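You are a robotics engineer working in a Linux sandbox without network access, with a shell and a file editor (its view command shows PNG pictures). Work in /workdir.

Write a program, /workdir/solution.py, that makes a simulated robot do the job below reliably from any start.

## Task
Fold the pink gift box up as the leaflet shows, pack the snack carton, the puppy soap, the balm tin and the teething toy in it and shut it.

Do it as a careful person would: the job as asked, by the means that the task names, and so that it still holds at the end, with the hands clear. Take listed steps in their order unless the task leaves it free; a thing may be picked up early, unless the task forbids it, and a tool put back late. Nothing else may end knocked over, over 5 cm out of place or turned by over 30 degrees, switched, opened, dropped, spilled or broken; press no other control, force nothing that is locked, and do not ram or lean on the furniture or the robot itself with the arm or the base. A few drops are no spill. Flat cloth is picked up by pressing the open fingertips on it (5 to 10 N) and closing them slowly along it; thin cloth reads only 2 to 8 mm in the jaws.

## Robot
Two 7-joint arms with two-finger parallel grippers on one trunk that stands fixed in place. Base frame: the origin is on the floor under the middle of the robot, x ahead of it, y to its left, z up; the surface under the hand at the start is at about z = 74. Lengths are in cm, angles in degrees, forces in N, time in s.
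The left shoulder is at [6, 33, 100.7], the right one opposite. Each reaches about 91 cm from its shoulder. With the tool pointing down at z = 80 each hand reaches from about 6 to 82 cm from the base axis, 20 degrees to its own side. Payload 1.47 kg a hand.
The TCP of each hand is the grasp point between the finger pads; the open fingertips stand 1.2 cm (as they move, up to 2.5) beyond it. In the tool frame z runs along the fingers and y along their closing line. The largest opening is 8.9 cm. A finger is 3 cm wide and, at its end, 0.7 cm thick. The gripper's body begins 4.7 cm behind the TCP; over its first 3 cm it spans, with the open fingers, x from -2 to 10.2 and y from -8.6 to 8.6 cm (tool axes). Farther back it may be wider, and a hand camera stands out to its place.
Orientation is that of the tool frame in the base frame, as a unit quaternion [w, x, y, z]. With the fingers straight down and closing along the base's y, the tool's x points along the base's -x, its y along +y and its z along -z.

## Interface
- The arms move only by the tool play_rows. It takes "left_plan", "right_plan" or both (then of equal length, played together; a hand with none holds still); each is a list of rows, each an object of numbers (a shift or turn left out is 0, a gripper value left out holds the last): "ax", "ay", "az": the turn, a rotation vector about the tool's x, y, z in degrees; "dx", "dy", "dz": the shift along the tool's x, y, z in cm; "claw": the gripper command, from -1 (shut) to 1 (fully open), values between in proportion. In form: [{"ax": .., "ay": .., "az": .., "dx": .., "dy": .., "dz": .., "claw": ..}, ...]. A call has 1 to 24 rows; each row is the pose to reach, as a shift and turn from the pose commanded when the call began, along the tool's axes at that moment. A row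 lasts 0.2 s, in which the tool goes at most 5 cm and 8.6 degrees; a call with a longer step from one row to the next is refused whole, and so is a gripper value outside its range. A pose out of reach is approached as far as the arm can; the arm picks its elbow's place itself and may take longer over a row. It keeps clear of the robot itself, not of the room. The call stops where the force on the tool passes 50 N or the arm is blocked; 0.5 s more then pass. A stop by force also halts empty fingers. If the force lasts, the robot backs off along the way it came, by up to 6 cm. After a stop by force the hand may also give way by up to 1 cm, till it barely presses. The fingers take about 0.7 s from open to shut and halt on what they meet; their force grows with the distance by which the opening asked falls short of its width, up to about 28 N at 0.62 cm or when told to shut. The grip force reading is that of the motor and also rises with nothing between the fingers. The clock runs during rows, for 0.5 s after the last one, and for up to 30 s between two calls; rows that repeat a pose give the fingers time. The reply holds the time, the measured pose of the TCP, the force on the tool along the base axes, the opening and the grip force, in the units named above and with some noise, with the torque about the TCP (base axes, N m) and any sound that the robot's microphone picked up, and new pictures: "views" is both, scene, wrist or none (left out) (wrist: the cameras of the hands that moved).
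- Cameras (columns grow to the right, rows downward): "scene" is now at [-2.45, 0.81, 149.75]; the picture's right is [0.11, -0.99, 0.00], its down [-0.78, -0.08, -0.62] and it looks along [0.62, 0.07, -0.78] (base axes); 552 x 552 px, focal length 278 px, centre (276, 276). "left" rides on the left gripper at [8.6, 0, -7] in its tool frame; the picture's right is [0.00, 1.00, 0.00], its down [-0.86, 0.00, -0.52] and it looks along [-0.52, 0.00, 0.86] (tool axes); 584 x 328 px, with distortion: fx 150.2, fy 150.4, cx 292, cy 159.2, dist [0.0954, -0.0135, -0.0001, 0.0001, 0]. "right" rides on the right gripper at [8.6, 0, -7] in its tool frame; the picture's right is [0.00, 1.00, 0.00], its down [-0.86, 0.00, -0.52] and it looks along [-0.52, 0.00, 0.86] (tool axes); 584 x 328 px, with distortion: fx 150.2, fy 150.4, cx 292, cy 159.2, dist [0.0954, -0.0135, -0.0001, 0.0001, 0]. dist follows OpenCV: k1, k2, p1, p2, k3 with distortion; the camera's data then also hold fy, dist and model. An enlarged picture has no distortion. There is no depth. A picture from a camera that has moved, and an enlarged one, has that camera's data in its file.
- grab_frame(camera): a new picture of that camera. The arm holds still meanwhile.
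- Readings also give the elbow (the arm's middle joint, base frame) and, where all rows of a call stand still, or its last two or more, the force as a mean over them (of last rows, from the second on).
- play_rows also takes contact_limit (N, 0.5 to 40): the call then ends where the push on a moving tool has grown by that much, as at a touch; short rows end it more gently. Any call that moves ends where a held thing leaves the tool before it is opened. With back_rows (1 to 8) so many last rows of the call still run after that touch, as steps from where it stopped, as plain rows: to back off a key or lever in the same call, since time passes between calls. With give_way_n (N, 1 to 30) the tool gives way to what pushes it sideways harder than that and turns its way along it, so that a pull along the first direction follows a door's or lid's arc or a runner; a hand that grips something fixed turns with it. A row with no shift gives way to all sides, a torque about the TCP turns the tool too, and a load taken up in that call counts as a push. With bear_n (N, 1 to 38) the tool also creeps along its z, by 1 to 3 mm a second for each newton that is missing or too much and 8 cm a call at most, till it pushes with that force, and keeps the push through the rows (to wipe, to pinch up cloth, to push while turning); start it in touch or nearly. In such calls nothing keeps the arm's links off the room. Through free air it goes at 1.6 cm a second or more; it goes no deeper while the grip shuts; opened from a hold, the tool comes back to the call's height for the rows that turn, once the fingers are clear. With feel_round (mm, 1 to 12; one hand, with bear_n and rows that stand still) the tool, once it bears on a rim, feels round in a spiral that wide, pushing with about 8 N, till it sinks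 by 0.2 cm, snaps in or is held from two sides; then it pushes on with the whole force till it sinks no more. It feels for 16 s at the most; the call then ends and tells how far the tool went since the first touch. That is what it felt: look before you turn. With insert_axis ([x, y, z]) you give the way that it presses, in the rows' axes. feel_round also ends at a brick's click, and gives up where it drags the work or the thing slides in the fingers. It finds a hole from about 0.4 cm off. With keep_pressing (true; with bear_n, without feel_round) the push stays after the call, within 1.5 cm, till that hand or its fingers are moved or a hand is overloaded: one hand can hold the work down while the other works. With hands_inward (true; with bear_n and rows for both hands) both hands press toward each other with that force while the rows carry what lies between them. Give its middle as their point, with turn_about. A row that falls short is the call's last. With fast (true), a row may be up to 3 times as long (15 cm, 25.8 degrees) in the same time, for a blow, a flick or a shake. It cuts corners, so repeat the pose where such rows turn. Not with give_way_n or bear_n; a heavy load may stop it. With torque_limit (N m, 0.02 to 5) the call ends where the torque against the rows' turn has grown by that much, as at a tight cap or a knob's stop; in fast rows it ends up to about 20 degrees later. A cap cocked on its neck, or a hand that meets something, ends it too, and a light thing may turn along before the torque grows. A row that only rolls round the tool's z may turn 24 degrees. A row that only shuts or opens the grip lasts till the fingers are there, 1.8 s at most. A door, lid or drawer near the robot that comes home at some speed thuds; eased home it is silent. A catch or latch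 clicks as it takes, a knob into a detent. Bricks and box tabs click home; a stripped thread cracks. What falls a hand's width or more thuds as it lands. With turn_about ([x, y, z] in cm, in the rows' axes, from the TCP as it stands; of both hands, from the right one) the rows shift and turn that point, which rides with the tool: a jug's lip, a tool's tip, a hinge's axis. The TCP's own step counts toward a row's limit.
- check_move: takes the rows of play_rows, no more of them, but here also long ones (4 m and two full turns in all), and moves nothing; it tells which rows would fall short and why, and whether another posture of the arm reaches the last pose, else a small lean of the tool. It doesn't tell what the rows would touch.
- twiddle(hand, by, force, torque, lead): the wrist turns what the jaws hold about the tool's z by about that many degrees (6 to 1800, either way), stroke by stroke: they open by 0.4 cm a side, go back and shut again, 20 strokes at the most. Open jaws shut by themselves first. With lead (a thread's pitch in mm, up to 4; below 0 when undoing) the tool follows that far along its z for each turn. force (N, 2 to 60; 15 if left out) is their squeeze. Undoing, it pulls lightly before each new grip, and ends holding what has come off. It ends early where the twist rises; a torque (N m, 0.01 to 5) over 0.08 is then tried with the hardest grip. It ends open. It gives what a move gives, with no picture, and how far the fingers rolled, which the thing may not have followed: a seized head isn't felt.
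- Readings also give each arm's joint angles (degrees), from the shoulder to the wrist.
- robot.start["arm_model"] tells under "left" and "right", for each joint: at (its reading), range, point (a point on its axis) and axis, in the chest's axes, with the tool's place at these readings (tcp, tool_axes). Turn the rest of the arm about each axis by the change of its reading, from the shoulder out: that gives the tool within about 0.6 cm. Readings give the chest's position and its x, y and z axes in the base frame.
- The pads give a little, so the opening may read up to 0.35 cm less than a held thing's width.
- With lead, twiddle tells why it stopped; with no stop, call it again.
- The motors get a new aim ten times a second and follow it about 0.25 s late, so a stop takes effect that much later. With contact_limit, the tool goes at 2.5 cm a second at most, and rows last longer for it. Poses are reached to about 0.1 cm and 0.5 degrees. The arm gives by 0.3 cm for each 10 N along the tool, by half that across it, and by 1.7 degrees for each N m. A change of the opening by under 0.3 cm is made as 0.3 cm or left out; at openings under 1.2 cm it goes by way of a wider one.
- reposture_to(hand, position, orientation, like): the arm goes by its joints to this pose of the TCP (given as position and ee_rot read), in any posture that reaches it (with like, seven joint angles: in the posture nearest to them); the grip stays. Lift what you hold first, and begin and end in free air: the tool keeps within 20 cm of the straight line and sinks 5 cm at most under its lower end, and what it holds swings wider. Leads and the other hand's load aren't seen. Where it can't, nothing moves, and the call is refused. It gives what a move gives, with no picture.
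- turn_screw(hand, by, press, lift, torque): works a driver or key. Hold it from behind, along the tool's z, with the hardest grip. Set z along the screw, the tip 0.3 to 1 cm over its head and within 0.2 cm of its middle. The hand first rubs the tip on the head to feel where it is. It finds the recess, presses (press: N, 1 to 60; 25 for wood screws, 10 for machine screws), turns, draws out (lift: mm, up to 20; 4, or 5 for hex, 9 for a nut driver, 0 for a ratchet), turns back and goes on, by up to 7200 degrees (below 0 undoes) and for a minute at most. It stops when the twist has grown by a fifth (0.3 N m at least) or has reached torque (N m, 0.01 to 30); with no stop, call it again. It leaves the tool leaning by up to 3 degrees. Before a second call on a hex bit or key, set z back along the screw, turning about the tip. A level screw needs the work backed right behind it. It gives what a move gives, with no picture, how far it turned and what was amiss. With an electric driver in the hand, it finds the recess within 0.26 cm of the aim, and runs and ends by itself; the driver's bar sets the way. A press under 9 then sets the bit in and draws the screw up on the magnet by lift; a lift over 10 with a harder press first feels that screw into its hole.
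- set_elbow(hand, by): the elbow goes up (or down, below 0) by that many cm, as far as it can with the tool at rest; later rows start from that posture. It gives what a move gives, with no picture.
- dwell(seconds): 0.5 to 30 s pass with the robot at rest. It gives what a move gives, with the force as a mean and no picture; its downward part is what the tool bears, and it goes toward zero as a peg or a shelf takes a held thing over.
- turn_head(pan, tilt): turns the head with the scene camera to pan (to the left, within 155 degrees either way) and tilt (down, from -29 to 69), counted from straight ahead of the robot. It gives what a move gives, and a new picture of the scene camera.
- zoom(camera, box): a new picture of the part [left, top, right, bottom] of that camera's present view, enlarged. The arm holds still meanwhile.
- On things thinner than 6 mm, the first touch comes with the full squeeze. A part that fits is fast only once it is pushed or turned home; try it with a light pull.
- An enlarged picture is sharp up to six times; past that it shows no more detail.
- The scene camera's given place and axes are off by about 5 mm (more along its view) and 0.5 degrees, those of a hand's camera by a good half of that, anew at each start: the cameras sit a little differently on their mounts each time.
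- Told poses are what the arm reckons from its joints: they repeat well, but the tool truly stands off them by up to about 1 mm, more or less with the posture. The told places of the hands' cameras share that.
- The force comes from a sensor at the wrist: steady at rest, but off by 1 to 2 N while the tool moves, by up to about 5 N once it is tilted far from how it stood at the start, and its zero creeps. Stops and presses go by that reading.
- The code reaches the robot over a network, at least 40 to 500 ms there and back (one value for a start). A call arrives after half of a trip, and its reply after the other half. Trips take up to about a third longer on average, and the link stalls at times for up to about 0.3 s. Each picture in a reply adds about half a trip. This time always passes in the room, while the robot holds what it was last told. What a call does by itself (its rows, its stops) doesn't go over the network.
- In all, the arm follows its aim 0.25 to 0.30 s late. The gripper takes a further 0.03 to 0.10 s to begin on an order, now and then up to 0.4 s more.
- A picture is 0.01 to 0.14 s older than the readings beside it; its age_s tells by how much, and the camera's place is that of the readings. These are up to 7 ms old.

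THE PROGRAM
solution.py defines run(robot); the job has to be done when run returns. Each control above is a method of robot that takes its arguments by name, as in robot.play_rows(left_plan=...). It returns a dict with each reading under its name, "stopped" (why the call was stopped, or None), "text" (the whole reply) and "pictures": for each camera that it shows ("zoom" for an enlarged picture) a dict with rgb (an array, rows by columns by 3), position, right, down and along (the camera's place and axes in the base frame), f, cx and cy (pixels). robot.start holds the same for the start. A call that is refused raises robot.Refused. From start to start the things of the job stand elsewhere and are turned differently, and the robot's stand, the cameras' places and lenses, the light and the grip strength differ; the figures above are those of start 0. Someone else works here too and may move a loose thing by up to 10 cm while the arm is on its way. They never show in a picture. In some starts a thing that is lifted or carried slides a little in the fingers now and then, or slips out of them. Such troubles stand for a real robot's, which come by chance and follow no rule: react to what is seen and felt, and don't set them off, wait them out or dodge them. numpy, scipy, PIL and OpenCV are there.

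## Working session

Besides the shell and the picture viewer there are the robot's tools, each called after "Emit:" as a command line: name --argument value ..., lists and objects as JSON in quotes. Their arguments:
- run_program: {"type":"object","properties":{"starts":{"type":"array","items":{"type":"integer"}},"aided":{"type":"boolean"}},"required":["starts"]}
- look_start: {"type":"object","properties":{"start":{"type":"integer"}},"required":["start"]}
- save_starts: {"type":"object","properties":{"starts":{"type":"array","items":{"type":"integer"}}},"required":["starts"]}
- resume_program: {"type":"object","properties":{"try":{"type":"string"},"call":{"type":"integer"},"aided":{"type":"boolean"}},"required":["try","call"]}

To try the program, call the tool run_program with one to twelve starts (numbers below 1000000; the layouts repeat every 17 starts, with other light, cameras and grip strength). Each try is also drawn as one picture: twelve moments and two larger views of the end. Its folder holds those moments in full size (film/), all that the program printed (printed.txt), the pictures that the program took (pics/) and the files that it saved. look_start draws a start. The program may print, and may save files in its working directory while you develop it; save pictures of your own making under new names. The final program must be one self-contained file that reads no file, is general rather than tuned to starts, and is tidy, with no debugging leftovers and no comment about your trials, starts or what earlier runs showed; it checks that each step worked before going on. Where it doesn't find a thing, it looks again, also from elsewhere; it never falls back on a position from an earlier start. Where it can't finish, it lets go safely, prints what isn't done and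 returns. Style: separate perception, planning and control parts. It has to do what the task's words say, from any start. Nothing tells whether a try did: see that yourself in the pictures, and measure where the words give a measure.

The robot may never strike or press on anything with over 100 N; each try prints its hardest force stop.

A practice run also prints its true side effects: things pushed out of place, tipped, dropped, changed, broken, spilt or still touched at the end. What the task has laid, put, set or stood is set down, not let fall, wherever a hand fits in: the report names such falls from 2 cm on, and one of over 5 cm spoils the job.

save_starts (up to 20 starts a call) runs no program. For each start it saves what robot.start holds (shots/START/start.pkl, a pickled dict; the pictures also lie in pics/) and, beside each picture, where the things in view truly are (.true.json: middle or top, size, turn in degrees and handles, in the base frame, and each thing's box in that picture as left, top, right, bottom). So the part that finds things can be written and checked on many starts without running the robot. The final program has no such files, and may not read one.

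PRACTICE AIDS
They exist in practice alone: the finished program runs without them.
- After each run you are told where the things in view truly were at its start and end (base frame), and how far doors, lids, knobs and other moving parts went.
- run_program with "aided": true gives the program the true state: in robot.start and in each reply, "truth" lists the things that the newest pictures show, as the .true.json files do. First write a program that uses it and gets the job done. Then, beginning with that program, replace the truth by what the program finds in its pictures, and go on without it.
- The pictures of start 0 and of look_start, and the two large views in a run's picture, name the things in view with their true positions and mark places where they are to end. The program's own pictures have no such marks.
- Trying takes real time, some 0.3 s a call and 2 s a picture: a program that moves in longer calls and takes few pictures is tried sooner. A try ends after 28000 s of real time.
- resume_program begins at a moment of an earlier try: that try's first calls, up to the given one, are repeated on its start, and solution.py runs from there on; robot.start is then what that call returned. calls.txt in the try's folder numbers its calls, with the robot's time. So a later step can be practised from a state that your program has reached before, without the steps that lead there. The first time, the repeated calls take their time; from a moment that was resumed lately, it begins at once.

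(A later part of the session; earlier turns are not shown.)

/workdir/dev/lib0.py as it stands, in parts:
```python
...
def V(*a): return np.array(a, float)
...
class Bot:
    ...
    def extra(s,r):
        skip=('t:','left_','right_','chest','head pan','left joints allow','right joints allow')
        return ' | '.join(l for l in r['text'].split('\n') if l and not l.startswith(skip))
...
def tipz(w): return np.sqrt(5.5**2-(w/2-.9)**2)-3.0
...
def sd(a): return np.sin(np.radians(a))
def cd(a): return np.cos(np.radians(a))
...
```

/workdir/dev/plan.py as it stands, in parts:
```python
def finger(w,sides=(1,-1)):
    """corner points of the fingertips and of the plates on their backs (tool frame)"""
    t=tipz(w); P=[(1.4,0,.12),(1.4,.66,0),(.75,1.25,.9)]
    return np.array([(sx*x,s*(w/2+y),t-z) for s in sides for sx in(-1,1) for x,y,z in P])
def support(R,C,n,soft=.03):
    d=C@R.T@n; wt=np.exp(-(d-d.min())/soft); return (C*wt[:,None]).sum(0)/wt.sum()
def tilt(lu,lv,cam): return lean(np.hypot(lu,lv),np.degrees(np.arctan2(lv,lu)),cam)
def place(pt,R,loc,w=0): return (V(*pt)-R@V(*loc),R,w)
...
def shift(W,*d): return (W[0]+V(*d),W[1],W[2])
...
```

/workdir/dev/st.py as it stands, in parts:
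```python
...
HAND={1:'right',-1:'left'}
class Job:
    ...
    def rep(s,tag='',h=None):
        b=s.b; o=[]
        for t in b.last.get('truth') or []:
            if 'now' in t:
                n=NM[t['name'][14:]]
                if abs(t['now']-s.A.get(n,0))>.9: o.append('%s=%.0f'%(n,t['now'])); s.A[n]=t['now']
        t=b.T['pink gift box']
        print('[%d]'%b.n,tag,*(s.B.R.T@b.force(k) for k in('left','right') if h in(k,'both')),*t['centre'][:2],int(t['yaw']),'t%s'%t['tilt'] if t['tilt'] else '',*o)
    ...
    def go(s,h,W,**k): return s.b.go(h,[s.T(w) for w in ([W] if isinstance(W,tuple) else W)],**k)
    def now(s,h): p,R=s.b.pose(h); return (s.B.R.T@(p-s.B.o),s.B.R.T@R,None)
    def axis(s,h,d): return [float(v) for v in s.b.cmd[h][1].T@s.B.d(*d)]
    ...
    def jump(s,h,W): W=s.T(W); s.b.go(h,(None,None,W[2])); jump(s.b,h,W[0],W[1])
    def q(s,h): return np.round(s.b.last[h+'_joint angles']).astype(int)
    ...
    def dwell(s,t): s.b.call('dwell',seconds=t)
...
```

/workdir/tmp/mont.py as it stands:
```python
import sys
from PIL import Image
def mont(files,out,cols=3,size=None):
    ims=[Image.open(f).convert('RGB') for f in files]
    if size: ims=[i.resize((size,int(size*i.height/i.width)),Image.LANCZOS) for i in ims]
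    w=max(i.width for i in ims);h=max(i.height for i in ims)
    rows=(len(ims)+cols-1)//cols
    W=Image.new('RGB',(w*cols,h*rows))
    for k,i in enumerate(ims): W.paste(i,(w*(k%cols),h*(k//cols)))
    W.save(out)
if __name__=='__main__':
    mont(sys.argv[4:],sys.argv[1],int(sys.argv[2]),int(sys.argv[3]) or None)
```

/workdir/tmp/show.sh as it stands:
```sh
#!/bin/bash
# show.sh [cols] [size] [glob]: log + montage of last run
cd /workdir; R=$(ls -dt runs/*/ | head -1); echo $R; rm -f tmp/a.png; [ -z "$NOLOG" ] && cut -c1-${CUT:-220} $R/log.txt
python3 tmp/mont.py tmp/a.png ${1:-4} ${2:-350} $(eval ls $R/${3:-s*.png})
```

```bash
cd /workdir && CUT=150 tmp/show.sh 5 380 | grep -v 'look [a-zA-Z0-9]* [0-9. -]*$'
```

```text
runs/017_start5/
  [7] stopped in row 3 (left hand): the held thing left the tool; the commanded pose is now the measured one
[8] drag [-0.7  3.6  8.4] 43.5 19.7 -89 
[17] tipped [0.01 0.3  1.3 ] 43.3 19.8 -89 t12
[19] look under 43.2 19.8 -89 t12
[25] hold [ 3.4 -3.8 26.9] 43.3 19.8 -91  back=7 lid=5
[26] 30 [-1.12  1.08 -0.3 ] 43.3 19.8 -91  flap=1 back=23 lid=12
[27] 85 [0.68 1.01 0.3 ] 43.3 19.8 -91  back=77 lid=11
[29] rel [ 0.31 -0.49  0.1 ] 43.4 19.8 -91  back=33 lid=1
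  [30] right short by 2.2
[34] hold [ 2.97 -4.05 27.7 ] 43.3 19.6 -91 
[35] 120 [0.59 0.61 0.3 ] 43.3 19.6 -91  lid=8 back=114
[36] 145 [0.49 0.81 0.8 ] 43.3 19.6 -91  lid=10
[38] held [0.1 0.2 0.9] 43.3 19.6 -91  bearR=-1
[39] rel [0.7  0.01 0.2 ] 43.3 19.6 -91  bearL=-1 back=78
  [40] stopped in row 3 (right hand): the held thing left the tool; the commanded pose is now the measured one
[50] hold [ 0.49 -5.19 28.4 ] 43.3 19.5 -91  lid=1
[53] under [ 94  38 -23 118 -54  29 126] [-0.09 -0.3  -0.4 ] 43.3 19.5 -91 
[54] 30 [ 0.65 -2.59 -4.2 ] 43.3 19.5 -91  front=27
[55] 140 [ 0.35 -2.59  2.8 ] 43.4 19.5 -91  front=134
[57] held [-0.07 -2.    2.1 ] 43.4 19.5 -90 
[58] rel [-0.09 -0.7  -0.6 ] 43.5 19.5 -90  front=80
[65] pre bearR [ 49  45 -26  94  66  63  78] [ 0.   0.6 -1. ] 43.5 19.5 -91 
[66] 90 [ 66  30 -21 119  83  24  64] [ 0.6  0.2 -0.7] 43.5 19.5 -91  bearR=89 back=83
[67] top [ 95  46 -44 111  48  21 111] [-0.  -0.9 -0.8] 43.5 19.5 -91  bearR=148 back=76
[69] held [ 0.4 -0.8 -0.6] 43.5 19.5 -91 
[71] rel [-0.3  0.1 -0.9] 43.5 19.5 -91  back=74 bearR=88
[75] pre fearR [ 70  18 -14 141  -8   0 156] [-0.1 -0.1 -0.7] 43.5 19.5 -91 
[76] 90 [ 36  27  13 120   6  23 132] [ 0.9   0.22 -0.4 ] 43.5 19.5 -91  fearR=89 front=84
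[77] top [ 37  40  14  96   7  50 134] [ 0.49  0.81 -0.1 ] 43.5 19.5 -91  fearR=149 back=76 front=77
[79] held [ 0.28  0.91 -0.4 ] 43.5 19.5 -91 
[81] rel [-0.1 -0.2 -1.3] 43.5 19.5 -91  front=76 fearR=89 bearR=78
  [86] left short by 1.4
[93] hold [ 7.   -5.78 27.  ] 43.5 20.0 -91 
[96] pre bearL [  5  36 -21 104  40  74  51] [0.49 0.61 0.3 ] 43.5 20.0 -91 
[97] 90 [  9  11 -18 143  60  41  30] [-0.41  0.39  0.5 ] 43.5 20.0 -91  bearL=89 back=83
[98] top [ 23   9  -5 149  84   4  24] [-0.19 -0.5   0.5 ] 43.5 20.0 -91  bearL=148 back=78
[100] held [-0.49 -0.41  0.4 ] 43.5 20.0 -91 
[102] rel [ 0.3  -0.09  1.  ] 43.5 20.0 -91  back=75 bearL=88
[106] pre fearL [ 33 -14 -32 172  57   9  34] [-0.1 -0.1  0.5] 43.5 20.0 -91 
[107] 90 [ 32   4 -31 151  32  29  61] [-0.59 -0.31  0.7 ] 43.6 20.0 -91  fearL=89 front=85
[108] top [ 38  12 -30 139  18  45  82] [-0.89 -0.42  3.1 ] 43.6 20.1 -91  fearL=147 bearL=119 back=82 front=78
[110] held [-0.59 -0.51  3.7 ] 43.6 20.1 -91  bearL=120
[112] rel [-0.   0.2  0.5] 43.6 20.1 -91  back=75 fearL=88 bearL=88
```

View /workdir/tmp/a.png

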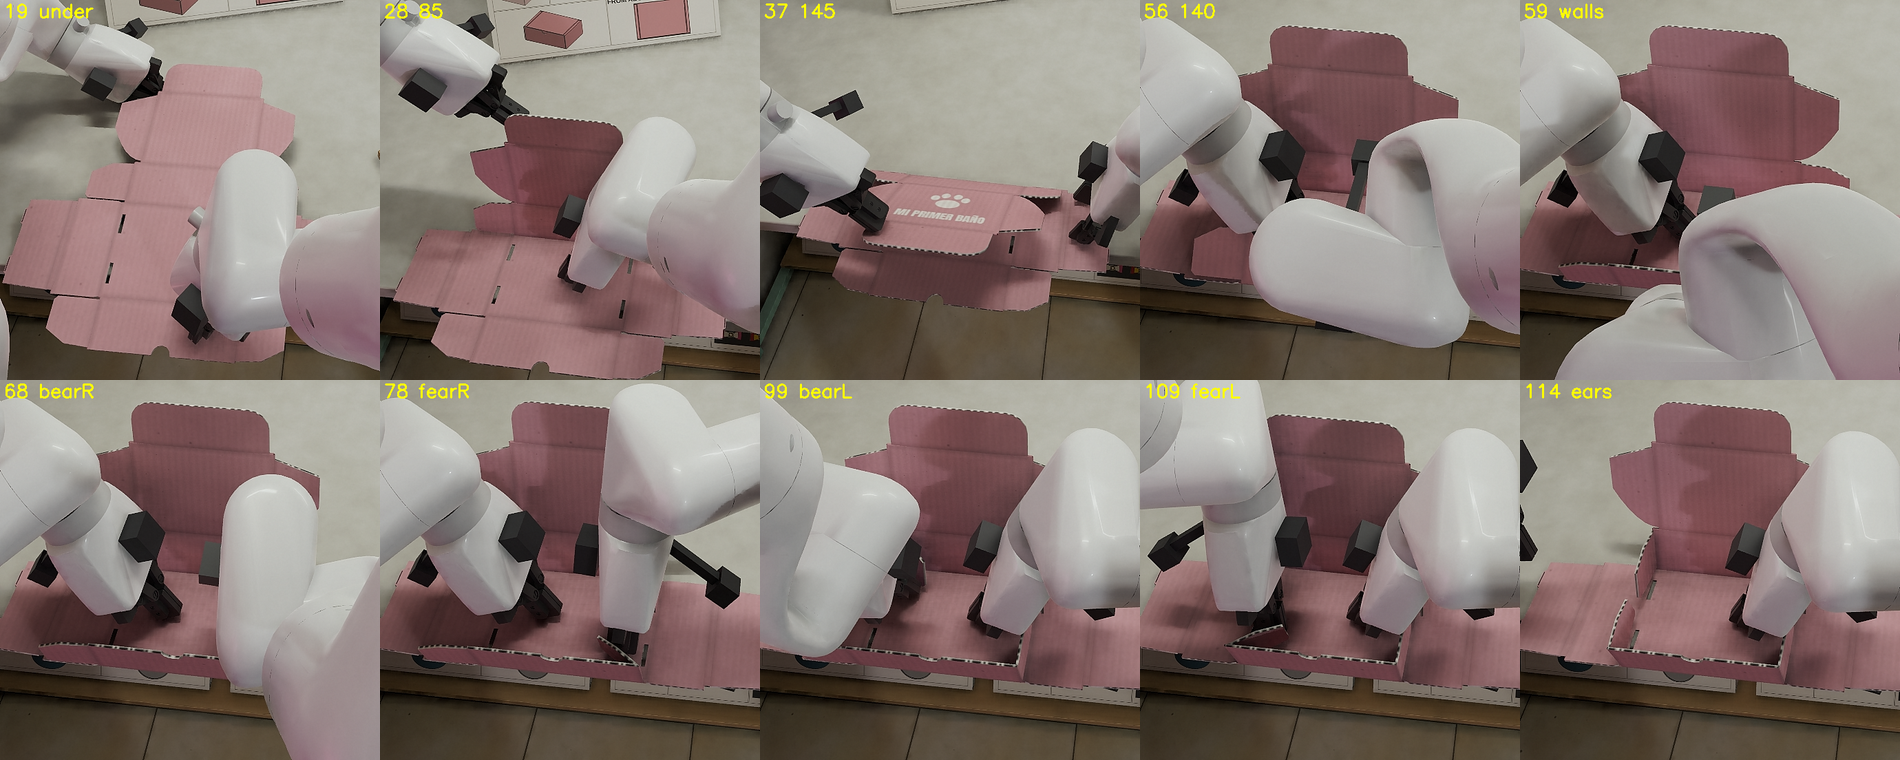

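```bash
cd /workdir
cat >> dev/plan.py <<'E'
def side_point(sg,v,al,ph,r):
    """point r along the inner wall, with the outer wall at al and the inner wall folded by ph; and the normal of its under face"""
    d=lambda a:V(sg*cd(a),0,sd(a))
    return V(sg*8.83,v,.13)+5.82*d(al)+.66*d(al+ph/2)+r*d(al+ph), d(al+ph-90)
def notch_pose(sg,v,al,ph,t,e=.75,f=0):
    R=tilt(sg*t,-f,90); E,n=side_point(sg,v,al,ph,5.7); k=-sg*np.sign(R[0,1])
    return place(E+.13*n,R,(0,k*.66,tipz(0)-e))
def face_pose(sg,v,al,ph,r,t,f=0):
    R=tilt(sg*t,-f,90); E,n=side_point(sg,v,al,ph,r); k=-sg*np.sign(R[0,1])
    return place(E+.13*n,R,(0,k*.66,tipz(0)))
def raise_pose(sg,v,al,t,e,w=8.9,f=0):
    """open hand whose outer pad touches the top of the outer wall e above its tip"""
    R=tilt(sg*t,-f,90); k=sg*np.sign(R[0,1]); d=lambda a:V(sg*cd(a),0,sd(a))
    T=V(sg*8.83,v,.13)+5.82*d(al); n=k*R[:,1]
    T=T+n*(.13+max(0,.66*d(al+40)@n))
    return place(T,R,(0,k*w/2,tipz(w)-e),w)
E
cat > dev/e05.py <<'E'
def run(robot):
    j=Job(robot); sg=-1; h='left'; s=j; v=-5.4
    look=lambda t: j.look(t,(sg*11,0,5),13)
    W=notch_pose(sg,v,0,-8,50,.5)
    j.go(h,shift(j.now(h),sg*8,0,2)); j.jump(h,shift(W,sg*2,0,8)); j.go(h,[shift(W,sg*2,0,0),W],step=2); j.rep('under %s'%j.q(h),h)
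    for al,ph,t,e in((6,6,50,.5),(14,14,45,.6),(17,25,35,.75),(18,40,20,.75),(18,55,10,.75),(18,68,5,.75)):
        if ph>20: v=-4.8
        j.go(h,notch_pose(sg,v,al,ph,t,e),step=.5,turn=4); j.rep('n %d %d'%(al,ph),h)
        if ph in(14,40,68): look('n%d'%ph)
    for al,ph,r,t in((15,85,4.9,25),(12,105,4.2,35),(10,125,3.8,35),(10,145,3.6,30)):
        j.go(h,face_pose(sg,-4.2,al,ph,r,t),step=.5,turn=4); j.rep('f %d %d'%(al,ph),h)
        if ph in(105,145): look('f%d'%ph)
    j.dwell(10)
    j.go(h,[face_pose(sg,-4.2,5,ph,4,35) for ph in(130,110,90,70,50)],step=1); j.rep('rel',h); look('rel')
E
./m e05
```

```text
(no output)
```

Emit:
resume_program --try "017_start5" --call 114 --aided true

```text
start 5: the program ran to its end; ended at 364 s after 23 calls; force stops 1, the hardest at 64 N; side effects: gift box is still touched; picture: runs/018_start5/film.png
truly, at the start (base frame, cm): pink gift box middle [55.5, 22.3, 74.1], turned -88.0 degrees; snack carton middle [59.9, -24.0, 75.8], turned -159.0 degrees; pink gift box inside top [55.9, 22.3, 74.3], turned -88.0 degrees; puppy soap middle [65.9, -29.1, 75.7], turned -152.0 degrees; balm tin middle [60.9, -16.2, 75.7], turned -156.0 degrees; teething toy middle [54.9, -11.8, 75.7], turned -151.0 degrees; pink gift box right front ear middle [47.3, 10.8, 74.1], turned to -0.0 degrees (shut 90.0, open 0.0); pink gift box front wall middle [46.7, 21.9, 74.1], turned to 0.0 degrees (shut 90.0, open 0.0); pink gift box right outer wall middle [56.0, 10.6, 74.1], turned to -0.0 degrees (shut 90.0, open 0.0); pink gift box right wall top middle [56.1, 7.3, 74.1], turned to 0.0 degrees (shut 90.0, open 0.0); pink gift box right inner wall middle [56.3, 4.2, 74.1], turned to 0.0 degrees (shut 90.0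, open 0.0); gift goods board middle [60.1, -20.7, 74.6], turned -156.0 degrees; pink gift box left front ear middle [46.4, 33.0, 74.1], turned to -0.0 degrees (shut 90.0, open 0.0); pink gift box right back ear middle [64.6, 11.6, 74.1], turned to 0.0 degrees (shut 90.0, open 0.0); pink gift box back wall middle [64.3, 22.7, 74.1], turned to -0.0 degrees (shut 90.0, open 0.0); pink gift box left outer wall middle [55.0, 34.0, 74.1], turned to -0.0 degrees (shut 90.0, open 0.0)
truly, at the end (base frame, cm): pink gift box middle [43.7, 20.2, 74.1], turned -91.0 degrees; snack carton middle [59.9, -24.0, 75.8], turned -159.0 degrees; pink gift box inside top [44.1, 20.2, 74.3], turned -91.0 degrees; puppy soap middle [65.9, -29.1, 75.7], turned -152.0 degrees; balm tin middle [60.9, -16.2, 75.7], turned -156.0 degrees; teething toy middle [54.9, -11.8, 75.7], turned -151.0 degrees; pink gift box right front ear middle [39.6, 11.7, 77.4], turned to 88.7 degrees (shut 90.0, open 0.0); pink gift box right back ear middle [47.7, 11.1, 77.5], turned to 77.8 degrees (shut 90.0, open 0.0); pink gift box left inner wall middle [43.9, 38.3, 74.2], turned to -0.0 degrees (shut 90.0, open 0.0); pink gift box back wall middle [50.3, 20.1, 77.0], turned to 75.0 degrees (shut 90.0, open 0.0); pink gift box front wall middle [37.1, 20.3, 76.9], turned to 77.2 degrees (shut 90.0, open 0.0); pink gift box right outer wall middle [43.5, 8.4, 74.2], turned to 0.0 degrees (shut 90.0, open 0.0); pink gift box left wall top middle [43.9, 35.2, 74.2], turned to -0.0 degrees (shut 90.0, open 0.0); pink gift box left outer wall middle [43.8, 31.9, 74.2], turned to 0.0 degrees (shut 90.0, open 0.0); pink gift box left front ear middle [39.8, 28.8, 77.4], turned to 87.9 degrees (shut 90.0, open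 0.0); pink gift box right wall top middle [43.5, 5.2, 74.2], turned to -0.2 degrees (shut 90.0, open 0.0)
truly, parts that move: pink gift box right front ear turns from 90 (shut) to 0 (open) degrees: -0 at the start, -0.9 to 149 on the way, 88.7 at the end; pink gift box front wall turns from 90 (shut) to 0 (open) degrees: 0 at the start, -0.7 to 134.7 on the way, 77.2 at the end; pink gift box right outer wall turns from 90 (shut) to 0 (open) degrees: -0 at the start, -0 to -0 on the way, 0 at the end; pink gift box right wall top turns from 90 (shut) to 0 (open) degrees: 0 at the start, -0.3 to 0 on the way, -0.2 at the end; pink gift box right inner wall turns from 90 (shut) to 0 (open) degrees: 0 at the start, 0 to 0.3 on the way, 0.2 at the end; pink gift box left front ear turns from 90 (shut) to 0 (open) degrees: -0 at the start, -0.9 to 147 on the way, 87.9 at the end; pink gift box right back ear turns from 90 (shut) to 0 (open) degrees: 0 at the start, -1.3 to 147.9 on the way, 77.8 at the end; pink gift box back wall turns from 90 (shut) to 0 (open) degrees: -0 at the start, -0.7 to 113.6 on the way, 75 at the end
```

```bash
cd /workdir && sed -i 's/cut -c1-${CUT:-220} $R\/log.txt/cut -c1-${CUT:-150} $R\/log.txt | grep -v -e "look [a-zA-Z0-9]* [0-9. -]*$" -e "left the tool"/' tmp/show.sh; tmp/show.sh 6 320
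```

```text
runs/018_start5/
  [4] stops so far: 1, the hardest at 64 N | stopped in row 5 (left hand): the force on the tool passed its limit at 64 N (the readings are from after
[4] under [-11  33 -33 124  50  81 -81] [-0.57 -2.01  7.  ] 43.7 20.2 -91  fearR=89 bearR=78 back=75 front=77 bearL=88
  [5] stops so far: 1, the hardest at 64 N
[5] n 6 6 [ 0.3  -0.19  0.5 ] 43.7 20.2 -91 
  [6] stops so far: 1, the hardest at 64 N
[6] n 14 14 [ 0.21 -0.3   0.5 ] 43.7 20.2 -91 
  [9] stops so far: 1, the hardest at 64 N
[9] n 17 25 [ 0.21 -0.3   0.5 ] 43.7 20.2 -91 
  [10] stops so far: 1, the hardest at 64 N
[10] n 18 40 [0.1 0.1 0.7] 43.7 20.2 -91  fearL=88
  [12] stops so far: 1, the hardest at 64 N
[12] n 18 55 [-0.   0.2  0.4] 43.7 20.2 -91 
  [13] stops so far: 1, the hardest at 64 N
[13] n 18 68 [-0.2 -0.   0.3] 43.7 20.2 -91 
  [15] stops so far: 1, the hardest at 64 N
[15] f 15 85 [0.2 0.1 0.2] 43.7 20.2 -91 
  [16] stops so far: 1, the hardest at 64 N
[16] f 12 105 [0.2 0.  0.6] 43.7 20.2 -91 
  [18] stops so far: 1, the hardest at 64 N
[18] f 10 125 [ 0.1 -0.1  0.5] 43.7 20.2 -91 
  [19] stops so far: 1, the hardest at 64 N
[19] f 10 145 [ 0.  -0.2  0.4] 43.7 20.2 -91 
  [22] stops so far: 1, the hardest at 64 N
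[22] rel [ 0.2 -0.1  0.3] 43.7 20.2 -91 
```

View /workdir/tmp/a.png

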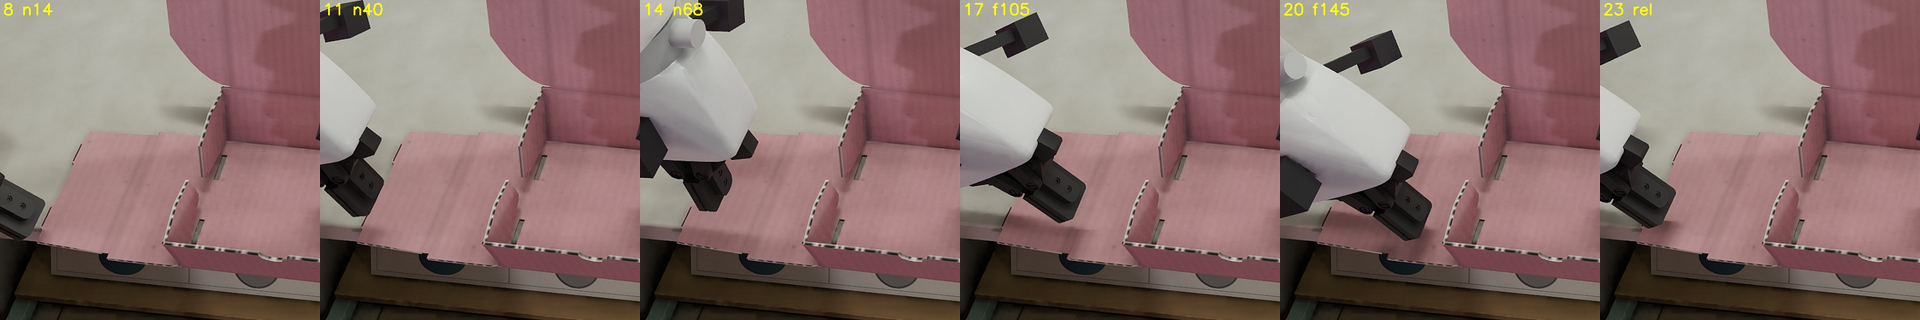

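```bash
cd /workdir && sed -i "s/skip=('t:',/skip=('stops so far','t:',/" dev/lib0.py && cat > dev/e05.py <<'E'
def precrease(j,sg,pics=True):
    h=HAND[sg]; v=0; b=j.b
    look=lambda t: pics and j.look(t,(sg*11,0,5),13)
    R=tilt(0,0,90); k=-sg*np.sign(R[0,1]); loc=V(0,k*.66,tipz(0)); P=lambda s,z: place((sg*s,v,z),R,loc)
    tip=lambda: (lambda W:(W[0]+W[1]@loc)*V(sg,1,1))(j.now(h))
    j.jump(h,P(21.9,8)); j.go(h,P(21.9,.5)); j.go(h,P(21.9,-.5),contact_limit=2,step=.08); z0=tip()[2]
    j.go(h,P(21.2,z0-.03),step=.15); ax=j.axis(h,(-sg,0,0))
    b.go(h,[(None,None)]*4,bear_n=5,insert_axis=ax); s0=tip()[0]; j.rep('edge %.2f %s'%(z0,tip()),h)
    j.go(h,[P(s0-12+np.sqrt(144-z*z),z0+z) for z in np.r_[np.arange(.1,.7,.1),np.arange(.8,2.7,.2)]],bear_n=5,insert_axis=ax); j.rep('lift %s'%tip(),h)
    for al,ph,t,e in((13,12,0,.3),(16,25,0,.5),(17,40,0,.75),(17,55,0,.85),(17,68,0,.85)):
        j.go(h,notch_pose(sg,v,al,ph,t,e),step=.4,turn=4); j.rep('n %d %d'%(al,ph),h)
        if ph in(12,40,68): look('n%d'%ph)
    for al,ph,r,t in((15,85,4.8,20),(12,105,4.2,35),(10,125,3.8,35),(10,145,3.6,30)):
        j.go(h,face_pose(sg,v,al,ph,r,t),step=.5,turn=4); j.rep('f %d %d'%(al,ph),h)
        if ph in(105,145): look('f%d'%ph)
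    j.dwell(10)
    j.go(h,[face_pose(sg,v,5,ph,4,30) for ph in(130,110,90,70,50)],step=1); j.rep('rel',h); look('rel')
E
cat > dev/e06.py <<'E'
def run(robot):
    j=Job(robot); h='left'; j.go(h,shift(j.now(h),-8,0,2)); precrease(j,-1)
E
sed -i 's/dev\/st.py/dev\/st.py dev\/e05.py/' m; ./m e06
```

```text
(no output)
```

Emit:
resume_program --try "017_start5" --call 114 --aided true

```text
start 5: the program ran to its end; ended at 369 s after 26 calls; force stops 0; side effects: gift box is still touched; picture: runs/019_start5/film.png
truly, at the start (base frame, cm): pink gift box middle [55.5, 22.3, 74.1], turned -88.0 degrees; snack carton middle [59.9, -24.0, 75.8], turned -159.0 degrees; pink gift box inside top [55.9, 22.3, 74.3], turned -88.0 degrees; puppy soap middle [65.9, -29.1, 75.7], turned -152.0 degrees; balm tin middle [60.9, -16.2, 75.7], turned -156.0 degrees; teething toy middle [54.9, -11.8, 75.7], turned -151.0 degrees; pink gift box right front ear middle [47.3, 10.8, 74.1], turned to -0.0 degrees (shut 90.0, open 0.0); pink gift box front wall middle [46.7, 21.9, 74.1], turned to 0.0 degrees (shut 90.0, open 0.0); pink gift box right outer wall middle [56.0, 10.6, 74.1], turned to -0.0 degrees (shut 90.0, open 0.0); pink gift box right wall top middle [56.1, 7.3, 74.1], turned to 0.0 degrees (shut 90.0, open 0.0); pink gift box right inner wall middle [56.3, 4.2, 74.1], turned to 0.0 degrees (shut 90.0, open 0.0); gift goods board middle [60.1, -20.7, 74.6], turned -156.0 degrees; pink gift box left front ear middle [46.4, 33.0, 74.1], turned to -0.0 degrees (shut 90.0, open 0.0); pink gift box right back ear middle [64.6, 11.6, 74.1], turned to 0.0 degrees (shut 90.0, open 0.0); pink gift box back wall middle [64.3, 22.7, 74.1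], turned to -0.0 degrees (shut 90.0, open 0.0); pink gift box left outer wall middle [55.0, 34.0, 74.1], turned to -0.0 degrees (shut 90.0, open 0.0)
truly, at the end (base frame, cm): pink gift box middle [43.6, 20.1, 74.1], turned -91.0 degrees; snack carton middle [59.9, -24.0, 75.8], turned -159.0 degrees; pink gift box inside top [44.0, 20.1, 74.3], turned -91.0 degrees; pink gift box left inner wall middle [43.9, 38.3, 74.2], turned to 0.1 degrees (shut 90.0, open 0.0); pink gift box right front ear middle [39.6, 11.6, 77.4], turned to 88.7 degrees (shut 90.0, open 0.0); pink gift box right back ear middle [47.7, 11.0, 77.5], turned to 77.8 degrees (shut 90.0, open 0.0); pink gift box left wall top middle [43.8, 35.1, 74.2], turned to 0.0 degrees (shut 90.0, open 0.0); pink gift box back wall middle [50.3, 20.1, 77.0], turned to 75.0 degrees (shut 90.0, open 0.0); pink gift box front wall middle [37.1, 20.2, 76.9], turned to 77.2 degrees (shut 90.0, open 0.0); pink gift box right outer wall middle [43.5, 8.4, 74.2], turned to 0.0 degrees (shut 90.0, open 0.0); pink gift box left outer wall middle [43.8, 31.9, 74.2], turned to 0.1 degrees (shut 90.0, open 0.0); pink gift box right wall top middle [43.5, 5.1, 74.2], turned to -0.2 degrees (shut 90.0, open 0.0); pink gift box left front ear middle [39.8, 28.8, 77.4], turned to 87.9 degrees (shut 90.0, open 0.0); pink gift box left back ear middle [47.8, 28.6, 77.5], turned to 88.3 degrees (shut 90.0, open 0.0); pink gift box lid middle [52.5, 20.0, 85.3], turned to 0.8 degrees (shut 90.0, open 0.0); pink gift box right lid wing middle [52.4, 10.2, 85.4], turned to 0.0 degrees (shut 90.0, open 0.0)
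truly, parts that move: pink gift box right front ear turns from 90 (shut) to 0 (open) degrees: -0 at the start, -0 to 88.7 on the way, 88.7 at the end; pink gift box front wall turns from 90 (shut) to 0 (open) degrees: 0 at the start, 0 to 77.2 on the way, 77.2 at the end; pink gift box right outer wall turns from 90 (shut) to 0 (open) degrees: -0 at the start, -0 to -0 on the way, 0 at the end; pink gift box right wall top turns from 90 (shut) to 0 (open) degrees: 0 at the start, -0.2 to 0 on the way, -0.2 at the end; pink gift box right inner wall turns from 90 (shut) to 0 (open) degrees: 0 at the start, 0 to 0.2 on the way, 0.2 at the end; pink gift box left front ear turns from 90 (shut) to 0 (open) degrees: -0 at the start, -0 to 87.9 on the way, 87.9 at the end; pink gift box right back ear turns from 90 (shut) to 0 (open) degrees: 0 at the start, 0 to 77.8 on the way, 77.8 at the end; pink gift box back wall turns from 90 (shut) to 0 (open) degrees: -0 at the start, -0 to 75 on the way, 75 at the end
```

```bash
cd /workdir && tmp/show.sh 6 320
```

```text
runs/019_start5/
  [5] stopped in row 9 (left hand): TOUCH
[7] edge 0.05 [20.86  0.03  0.01] [-3.96 -2.07  3.7 ] 43.6 20.1 -91  fearR=89 bearR=78 back=75 front=77 bearL=88 fearL=88
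[8] lift [20.49  0.01  2.63] [-2.62  0.85  0.4 ] 43.6 20.1 -91  innerL=6 topL=6 outerL=7
[9] n 13 12 [-0.1  0.1  0.1] 43.6 20.1 -91  innerL=0 topL=0 outerL=0
[12] n 16 25 [-0.1  0.1  0.2] 43.6 20.1 -91 
[13] n 17 40 [-0.1  0.1  0.3] 43.6 20.1 -91 
[15] n 17 55 [-0.1  0.1  0.4] 43.6 20.1 -91 
[16] n 17 68 [-0.3  -0.11  0.3 ] 43.6 20.1 -91 
[18] f 15 85 [0.  0.  0.6] 43.6 20.1 -91 
[19] f 12 105 [ 0.3  -0.09  0.4 ] 43.6 20.1 -91 
[21] f 10 125 [-0.1 -0.1  0.4] 43.6 20.1 -91 
[22] f 10 145 [ 0.2 -0.1  0.5] 43.6 20.1 -91 
[25] rel [ 0.  -0.1  0.4] 43.6 20.1 -91 
```

View /workdir/tmp/a.png

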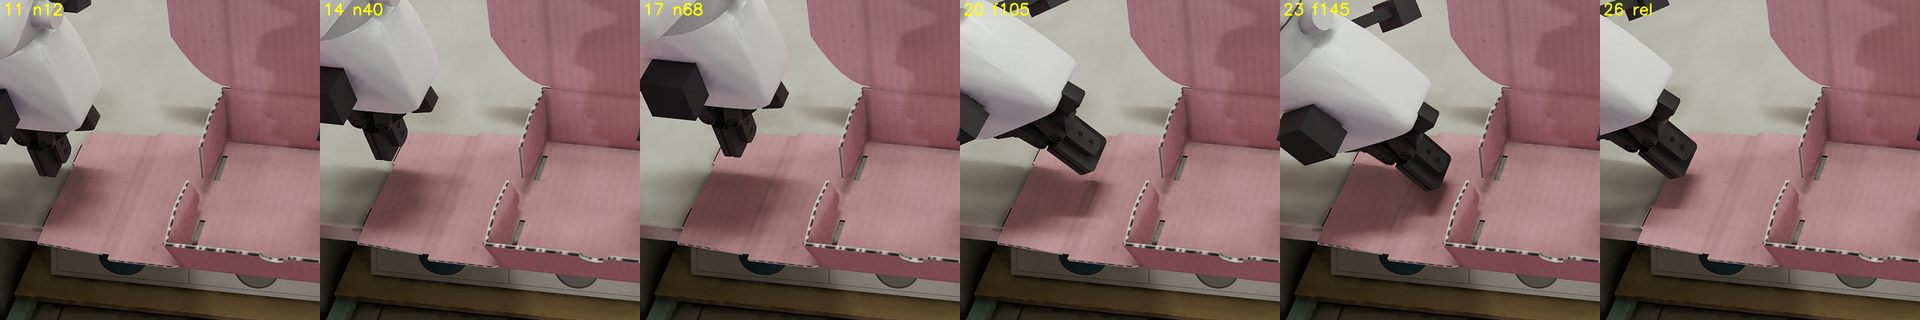

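```bash
cd /workdir && sed -i 's/((13,12,0,.3),(16,25,0,.5),(17,40,0,.75),(17,55,0,.85),(17,68,0,.85))/((6,18,0,.13),(7,26,0,.13),(9,38,0,.13),(10,52,0,.13),(7,68,0,.8))/; s/((15,85,4.8,20),(12,105/((8,88,4.7,22),(10,105/; s/if ph in(12,40,68)/if ph in(38,68)/' dev/e05.py; sed -i 's/al,ph,5.7)/al,ph,5.57)/; s/return place(E+.13\*n,R,(0,k\*.66,tipz(0)-e))/return place(E+.1*n,R,(0,k*.66,tipz(0)-e))/' dev/plan.py; ./m e06
```

```text
(no output)
```

Emit:
resume_program --try "017_start5" --call 114 --aided true

```text
start 5: the program ran to its end; ended at 369 s after 25 calls; force stops 0; side effects: gift box is still touched; picture: runs/020_start5/film.png
truly, at the start (base frame, cm): pink gift box middle [55.5, 22.3, 74.1], turned -88.0 degrees; snack carton middle [59.9, -24.0, 75.8], turned -159.0 degrees; pink gift box inside top [55.9, 22.3, 74.3], turned -88.0 degrees; puppy soap middle [65.9, -29.1, 75.7], turned -152.0 degrees; balm tin middle [60.9, -16.2, 75.7], turned -156.0 degrees; teething toy middle [54.9, -11.8, 75.7], turned -151.0 degrees; pink gift box right front ear middle [47.3, 10.8, 74.1], turned to -0.0 degrees (shut 90.0, open 0.0); pink gift box front wall middle [46.7, 21.9, 74.1], turned to 0.0 degrees (shut 90.0, open 0.0); pink gift box right outer wall middle [56.0, 10.6, 74.1], turned to -0.0 degrees (shut 90.0, open 0.0); pink gift box right wall top middle [56.1, 7.3, 74.1], turned to 0.0 degrees (shut 90.0, open 0.0); pink gift box right inner wall middle [56.3, 4.2, 74.1], turned to 0.0 degrees (shut 90.0, open 0.0); gift goods board middle [60.1, -20.7, 74.6], turned -156.0 degrees; pink gift box left front ear middle [46.4, 33.0, 74.1], turned to -0.0 degrees (shut 90.0, open 0.0); pink gift box right back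 ear middle [64.6, 11.6, 74.1], turned to 0.0 degrees (shut 90.0, open 0.0); pink gift box back wall middle [64.3, 22.7, 74.1], turned to -0.0 degrees (shut 90.0, open 0.0); pink gift box left outer wall middle [55.0, 34.0, 74.1], turned to -0.0 degrees (shut 90.0, open 0.0)
truly, at the end (base frame, cm): pink gift box middle [43.6, 20.1, 74.1], turned -91.0 degrees; snack carton middle [59.9, -24.0, 75.8], turned -159.0 degrees; pink gift box inside top [44.0, 20.1, 74.3], turned -91.0 degrees; pink gift box left inner wall middle [43.9, 38.3, 74.6], turned to -1.5 degrees (shut 90.0, open 0.0); pink gift box right front ear middle [39.6, 11.6, 77.4], turned to 88.7 degrees (shut 90.0, open 0.0); pink gift box right back ear middle [47.7, 11.0, 77.5], turned to 77.8 degrees (shut 90.0, open 0.0); pink gift box left wall top middle [43.8, 35.1, 74.2], turned to 8.5 degrees (shut 90.0, open 0.0); pink gift box back wall middle [50.3, 20.0, 77.0], turned to 75.0 degrees (shut 90.0, open 0.0); pink gift box front wall middle [37.1, 20.2, 76.9], turned to 77.2 degrees (shut 90.0, open 0.0); pink gift box right outer wall middle [43.5, 8.4, 74.2], turned to 0.0 degrees (shut 90.0, open 0.0); pink gift box left outer wall middle [43.8, 31.9, 74.2], turned to 0.0 degrees (shut 90.0, open 0.0); pink gift box right wall top middle [43.5, 5.1, 74.2], turned to -0.2 degrees (shut 90.0, open 0.0); pink gift box left back ear middle [47.8, 28.6, 77.5], turned to 88.3 degrees (shut 90.0, open 0.0); pink gift box left front ear middle [39.8, 28.8, 77.4], turned to 87.9 degrees (shut 90.0, open 0.0); pink gift box lid middle [52.5, 20.0, 85.3], turned to 0.8 degrees (shut 90.0, open 0.0); pink gift box right lid wing middle [52.4, 10.2, 85.4], turned to 0.0 degrees (shut 90.0, open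 0.0)
truly, parts that move: pink gift box right front ear turns from 90 (shut) to 0 (open) degrees: -0 at the start, -0 to 88.7 on the way, 88.7 at the end; pink gift box front wall turns from 90 (shut) to 0 (open) degrees: 0 at the start, 0 to 77.2 on the way, 77.2 at the end; pink gift box right outer wall turns from 90 (shut) to 0 (open) degrees: -0 at the start, -0 to -0 on the way, 0 at the end; pink gift box right wall top turns from 90 (shut) to 0 (open) degrees: 0 at the start, -0.2 to 0 on the way, -0.2 at the end; pink gift box right inner wall turns from 90 (shut) to 0 (open) degrees: 0 at the start, 0 to 0.2 on the way, 0.2 at the end; pink gift box left front ear turns from 90 (shut) to 0 (open) degrees: -0 at the start, -0 to 87.9 on the way, 87.9 at the end; pink gift box right back ear turns from 90 (shut) to 0 (open) degrees: 0 at the start, 0 to 77.8 on the way, 77.8 at the end; pink gift box back wall turns from 90 (shut) to 0 (open) degrees: -0 at the start, -0 to 75 on the way, 75 at the end
```

```bash
cd /workdir && tmp/show.sh 5 320
```

```text
runs/020_start5/
  [5] stopped in row 9 (left hand): TOUCH
[7] edge 0.02 [20.95  0.    0.02] [-1.6   0.07  2.8 ] 43.6 20.1 -91  fearR=89 bearR=78 back=75 front=77 bearL=88 fearL=88
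[8] lift [20.5  -0.02  2.55] [-2.99 -0.55  0.7 ] 43.6 20.1 -91  innerL=6 topL=6 outerL=6
[9] n 6 18 [-3.89 -0.77  0.8 ] 43.6 20.1 -91  innerL=7 topL=7
[10] n 7 26 [-4.6   0.22  1.1 ] 43.6 20.1 -91  innerL=10 topL=11 outerL=9
[11] n 9 38 [-4.79 -0.48  1.8 ] 43.6 20.1 -91  innerL=14 topL=19 outerL=10
[14] n 10 52 [-0.1  0.2  0.2] 43.6 20.1 -91  innerL=-2 topL=8 outerL=0
[15] n 7 68 [-0.2 -0.   0.5] 43.6 20.1 -91 
[17] f 8 88 [ 0.  -0.1  0.1] 43.6 20.1 -91 
[18] f 10 105 [ 0.2 -0.1  0.6] 43.6 20.1 -91 
[20] f 10 125 [ 0.2 -0.1  0.4] 43.6 20.1 -91 
[21] f 10 145 [ 0.3   0.11 -0.1 ] 43.6 20.1 -91 
[24] rel [ 0.2 -0.2  0.8] 43.6 20.1 -91 
```

View /workdir/tmp/a.png

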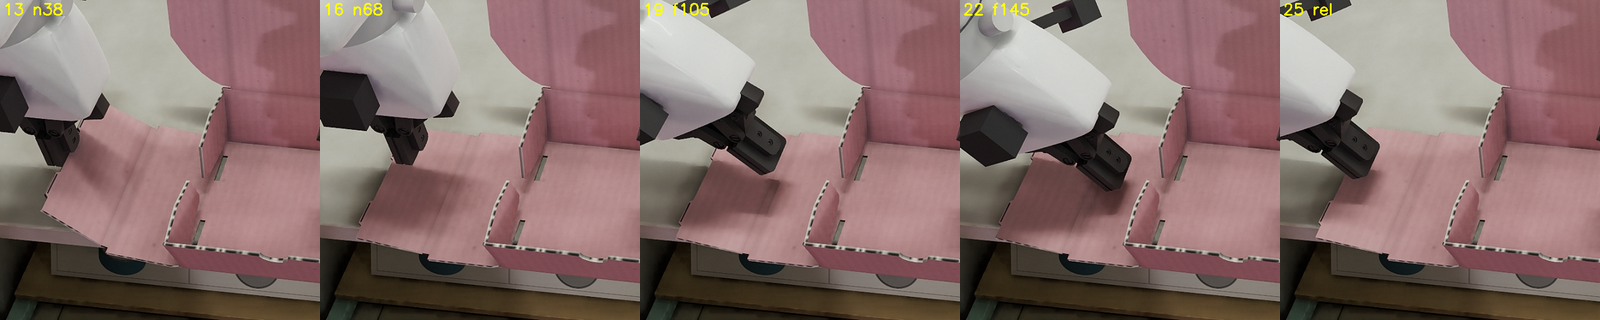

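```bash
cd /workdir && sed -i 's/((6,18,0,.13),(7,26,0,.13),(9,38,0,.13),(10,52,0,.13),(7,68,0,.8))/((6,18,0,.1),(6,24,15,.15),(6,28,30,.85),(7,42,27,.85),(7,55,18,.85),(7,68,10,.85))/; s/if ph in(38,68)/if ph in(42,68)/' dev/e05.py; ./m e06
```

```text
(no output)
```

Emit:
resume_program --try "017_start5" --call 114 --aided true

```text
start 5: the program ran to its end; ended at 369 s after 26 calls; force stops 0; side effects: gift box is still touched; picture: runs/021_start5/film.png
truly, at the start (base frame, cm): pink gift box middle [55.5, 22.3, 74.1], turned -88.0 degrees; snack carton middle [59.9, -24.0, 75.8], turned -159.0 degrees; pink gift box inside top [55.9, 22.3, 74.3], turned -88.0 degrees; puppy soap middle [65.9, -29.1, 75.7], turned -152.0 degrees; balm tin middle [60.9, -16.2, 75.7], turned -156.0 degrees; teething toy middle [54.9, -11.8, 75.7], turned -151.0 degrees; pink gift box right front ear middle [47.3, 10.8, 74.1], turned to -0.0 degrees (shut 90.0, open 0.0); pink gift box front wall middle [46.7, 21.9, 74.1], turned to 0.0 degrees (shut 90.0, open 0.0); pink gift box right outer wall middle [56.0, 10.6, 74.1], turned to -0.0 degrees (shut 90.0, open 0.0); pink gift box right wall top middle [56.1, 7.3, 74.1], turned to 0.0 degrees (shut 90.0, open 0.0); pink gift box right inner wall middle [56.3, 4.2, 74.1], turned to 0.0 degrees (shut 90.0, open 0.0); gift goods board middle [60.1, -20.7, 74.6], turned -156.0 degrees; pink gift box left front ear middle [46.4, 33.0, 74.1], turned to -0.0 degrees (shut 90.0, open 0.0); pink gift box right back ear middle [64.6, 11.6, 74.1], turned to 0.0 degrees (shut 90.0, open 0.0); pink gift box back wall middle [64.3, 22.7, 74.1], turned to -0.0 degrees (shut 90.0, open 0.0); pink gift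 box left outer wall middle [55.0, 34.0, 74.1], turned to -0.0 degrees (shut 90.0, open 0.0)
truly, at the end (base frame, cm): pink gift box middle [43.7, 20.1, 74.1], turned -91.0 degrees; snack carton middle [59.9, -24.0, 75.8], turned -159.0 degrees; pink gift box inside top [44.1, 20.1, 74.3], turned -91.0 degrees; pink gift box left inner wall middle [43.9, 38.0, 75.4], turned to 22.2 degrees (shut 90.0, open 0.0); pink gift box right front ear middle [39.6, 11.6, 77.4], turned to 88.7 degrees (shut 90.0, open 0.0); pink gift box right back ear middle [47.7, 11.0, 77.5], turned to 77.8 degrees (shut 90.0, open 0.0); pink gift box left wall top middle [43.8, 35.1, 74.2], turned to 3.0 degrees (shut 90.0, open 0.0); pink gift box back wall middle [50.3, 20.0, 77.0], turned to 75.0 degrees (shut 90.0, open 0.0); pink gift box front wall middle [37.1, 20.2, 76.9], turned to 77.2 degrees (shut 90.0, open 0.0); pink gift box right outer wall middle [43.5, 8.4, 74.2], turned to 0.0 degrees (shut 90.0, open 0.0); pink gift box left outer wall middle [43.8, 31.9, 74.1], turned to -0.0 degrees (shut 90.0, open 0.0); pink gift box right wall top middle [43.5, 5.1, 74.2], turned to -0.2 degrees (shut 90.0, open 0.0); pink gift box left front ear middle [39.8, 28.8, 77.4], turned to 87.9 degrees (shut 90.0, open 0.0); pink gift box left back ear middle [47.8, 28.6, 77.5], turned to 88.3 degrees (shut 90.0, open 0.0); pink gift box lid middle [52.5, 20.0, 85.3], turned to 0.8 degrees (shut 90.0, open 0.0); pink gift box right lid wing middle [52.4, 10.2, 85.4], turned to 0.0 degrees (shut 90.0, open 0.0)
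truly, parts that move: pink gift box right front ear turns from 90 (shut) to 0 (open) degrees: -0 at the start, -0 to 88.7 on the way, 88.7 at the end; pink gift box front wall turns from 90 (shut) to 0 (open) degrees: 0 at the start, 0 to 77.2 on the way, 77.2 at the end; pink gift box right outer wall turns from 90 (shut) to 0 (open) degrees: -0 at the start, -0 to -0 on the way, 0 at the end; pink gift box right wall top turns from 90 (shut) to 0 (open) degrees: 0 at the start, -0.2 to 0 on the way, -0.2 at the end; pink gift box right inner wall turns from 90 (shut) to 0 (open) degrees: 0 at the start, 0 to 0.2 on the way, 0.2 at the end; pink gift box left front ear turns from 90 (shut) to 0 (open) degrees: -0 at the start, -0 to 87.9 on the way, 87.9 at the end; pink gift box right back ear turns from 90 (shut) to 0 (open) degrees: 0 at the start, 0 to 77.8 on the way, 77.8 at the end; pink gift box back wall turns from 90 (shut) to 0 (open) degrees: -0 at the start, -0 to 75 on the way, 75 at the end
```

```bash
cd /workdir && tmp/show.sh 5 320
```

```text
runs/021_start5/
  [5] stopped in row 9 (left hand): TOUCH
[7] edge 0.05 [20.86  0.03  0.01] [-3.96 -2.07  3.7 ] 43.6 20.1 -91  fearR=89 bearR=78 back=75 front=77 bearL=88 fearL=88
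[8] lift [20.49  0.01  2.63] [-2.62  0.85  0.4 ] 43.6 20.1 -91  innerL=6 topL=6 outerL=7
[9] n 6 18 [-3.52  1.04  0.5 ] 43.6 20.1 -91  outerL=8
[10] n 6 24 [-3.91  0.33  1.2 ] 43.6 20.1 -91  innerL=10 topL=10
[11] n 6 28 [-7.77 -1.94  3.4 ] 43.6 20.1 -91  innerL=17 topL=16 outerL=-0
[12] n 7 42 [-5.48 -1.    4.1 ] 43.6 20.1 -91  innerL=33
[15] n 7 55 [-3.48 -1.06  3.6 ] 43.6 20.1 -91  innerL=47
[16] n 7 68 [-0.1  0.1  0.2] 43.6 20.1 -91  innerL=22 topL=3
[18] f 8 88 [ 0.  -0.2  0.3] 43.6 20.1 -91 
[19] f 10 105 [0.4  0.11 0.4 ] 43.6 20.1 -91 
[21] f 10 125 [ 0.4  -0.09  0.5 ] 43.6 20.1 -91 
[22] f 10 145 [ 0.  -0.1  0.5] 43.6 20.1 -91 
[25] rel [ 0.1 -0.1  0.7] 43.7 20.1 -91 
```

View /workdir/tmp/a.png

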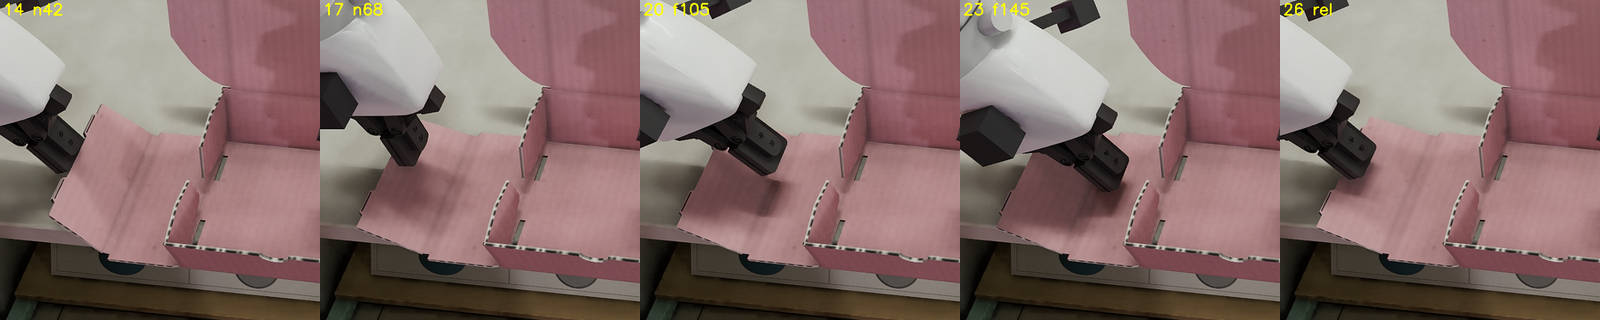

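```bash
cd /workdir && cat >> dev/plan.py <<'E'
def roll_pose(sg,v,al,ph,t,e=1.7,f=0):
    """the finger's back rolls from the inner wall's edge (e above the tip) onto its face"""
    R=tilt(sg*t,-f,90); k=-sg*np.sign(R[0,1]); rel=al+ph+t-90; z=tipz(0)
    if rel<0: r,loc=5.57,(0,k*1.25,z-e)
    elif rel<33: r,loc=5.57-(e-.9),(0,k*1.25,z-.9)
    else: r,loc=5.57-(e-.9)-1.08,(0,k*.66,z)
    E,n=side_point(sg,v,al,ph,r)
    return place(E+.13*n,R,loc)
E
cat > dev/e06.py <<'E'
def run(robot):
    j=Job(robot); h='left'; sg=-1; v=0; b=j.b
    look=lambda t: j.look(t,(sg*11,0,5),13)
    j.go(h,shift(j.now(h),0,0,3))
    for t in(0,25):
        R=tilt(sg*t,0,90); W=place((sg*14,-2.5,.5),R,support(R,finger(0),Z))
        j.go(h,[shift(W,0,0,5),W]); b.go(h,[(None,None)]*4,bear_n=4,insert_axis=j.axis(h,(0,0,-1)))
        for i in range(2): j.go(h,shift(j.now(h),0,.8,0),step=.15,bear_n=4,insert_axis=j.axis(h,(0,0,-1))); j.rep('mu %d'%t,h)
        j.go(h,shift(W,0,0,5)); j.rep('free',h)
    W=roll_pose(sg,v,0,22,30); j.go(h,[shift(W,sg*2,0,5),shift(W,sg*1.5,0,0)]); j.go(h,W,step=.4); j.rep('in',h)
    for al,ph,t in((3,30,30),(5,45,35),(6,60,38),(6,80,38),(6,100,38),(6,120,36),(6,135,30),(6,148,22)):
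        j.go(h,roll_pose(sg,v,al,ph,t),step=.4,turn=4); j.rep('r %d %d'%(al,ph),h)
        if ph in(45,100,148): look('r%d'%ph)
    j.dwell(10)
    j.go(h,[roll_pose(sg,v,3,ph,30) for ph in(130,110,90,70,50)],step=1); j.rep('rel',h); look('rel')
E
./m e06; tail -1 runs/021_start5/calls.txt
```

```text
140 369.4 s zoom
```

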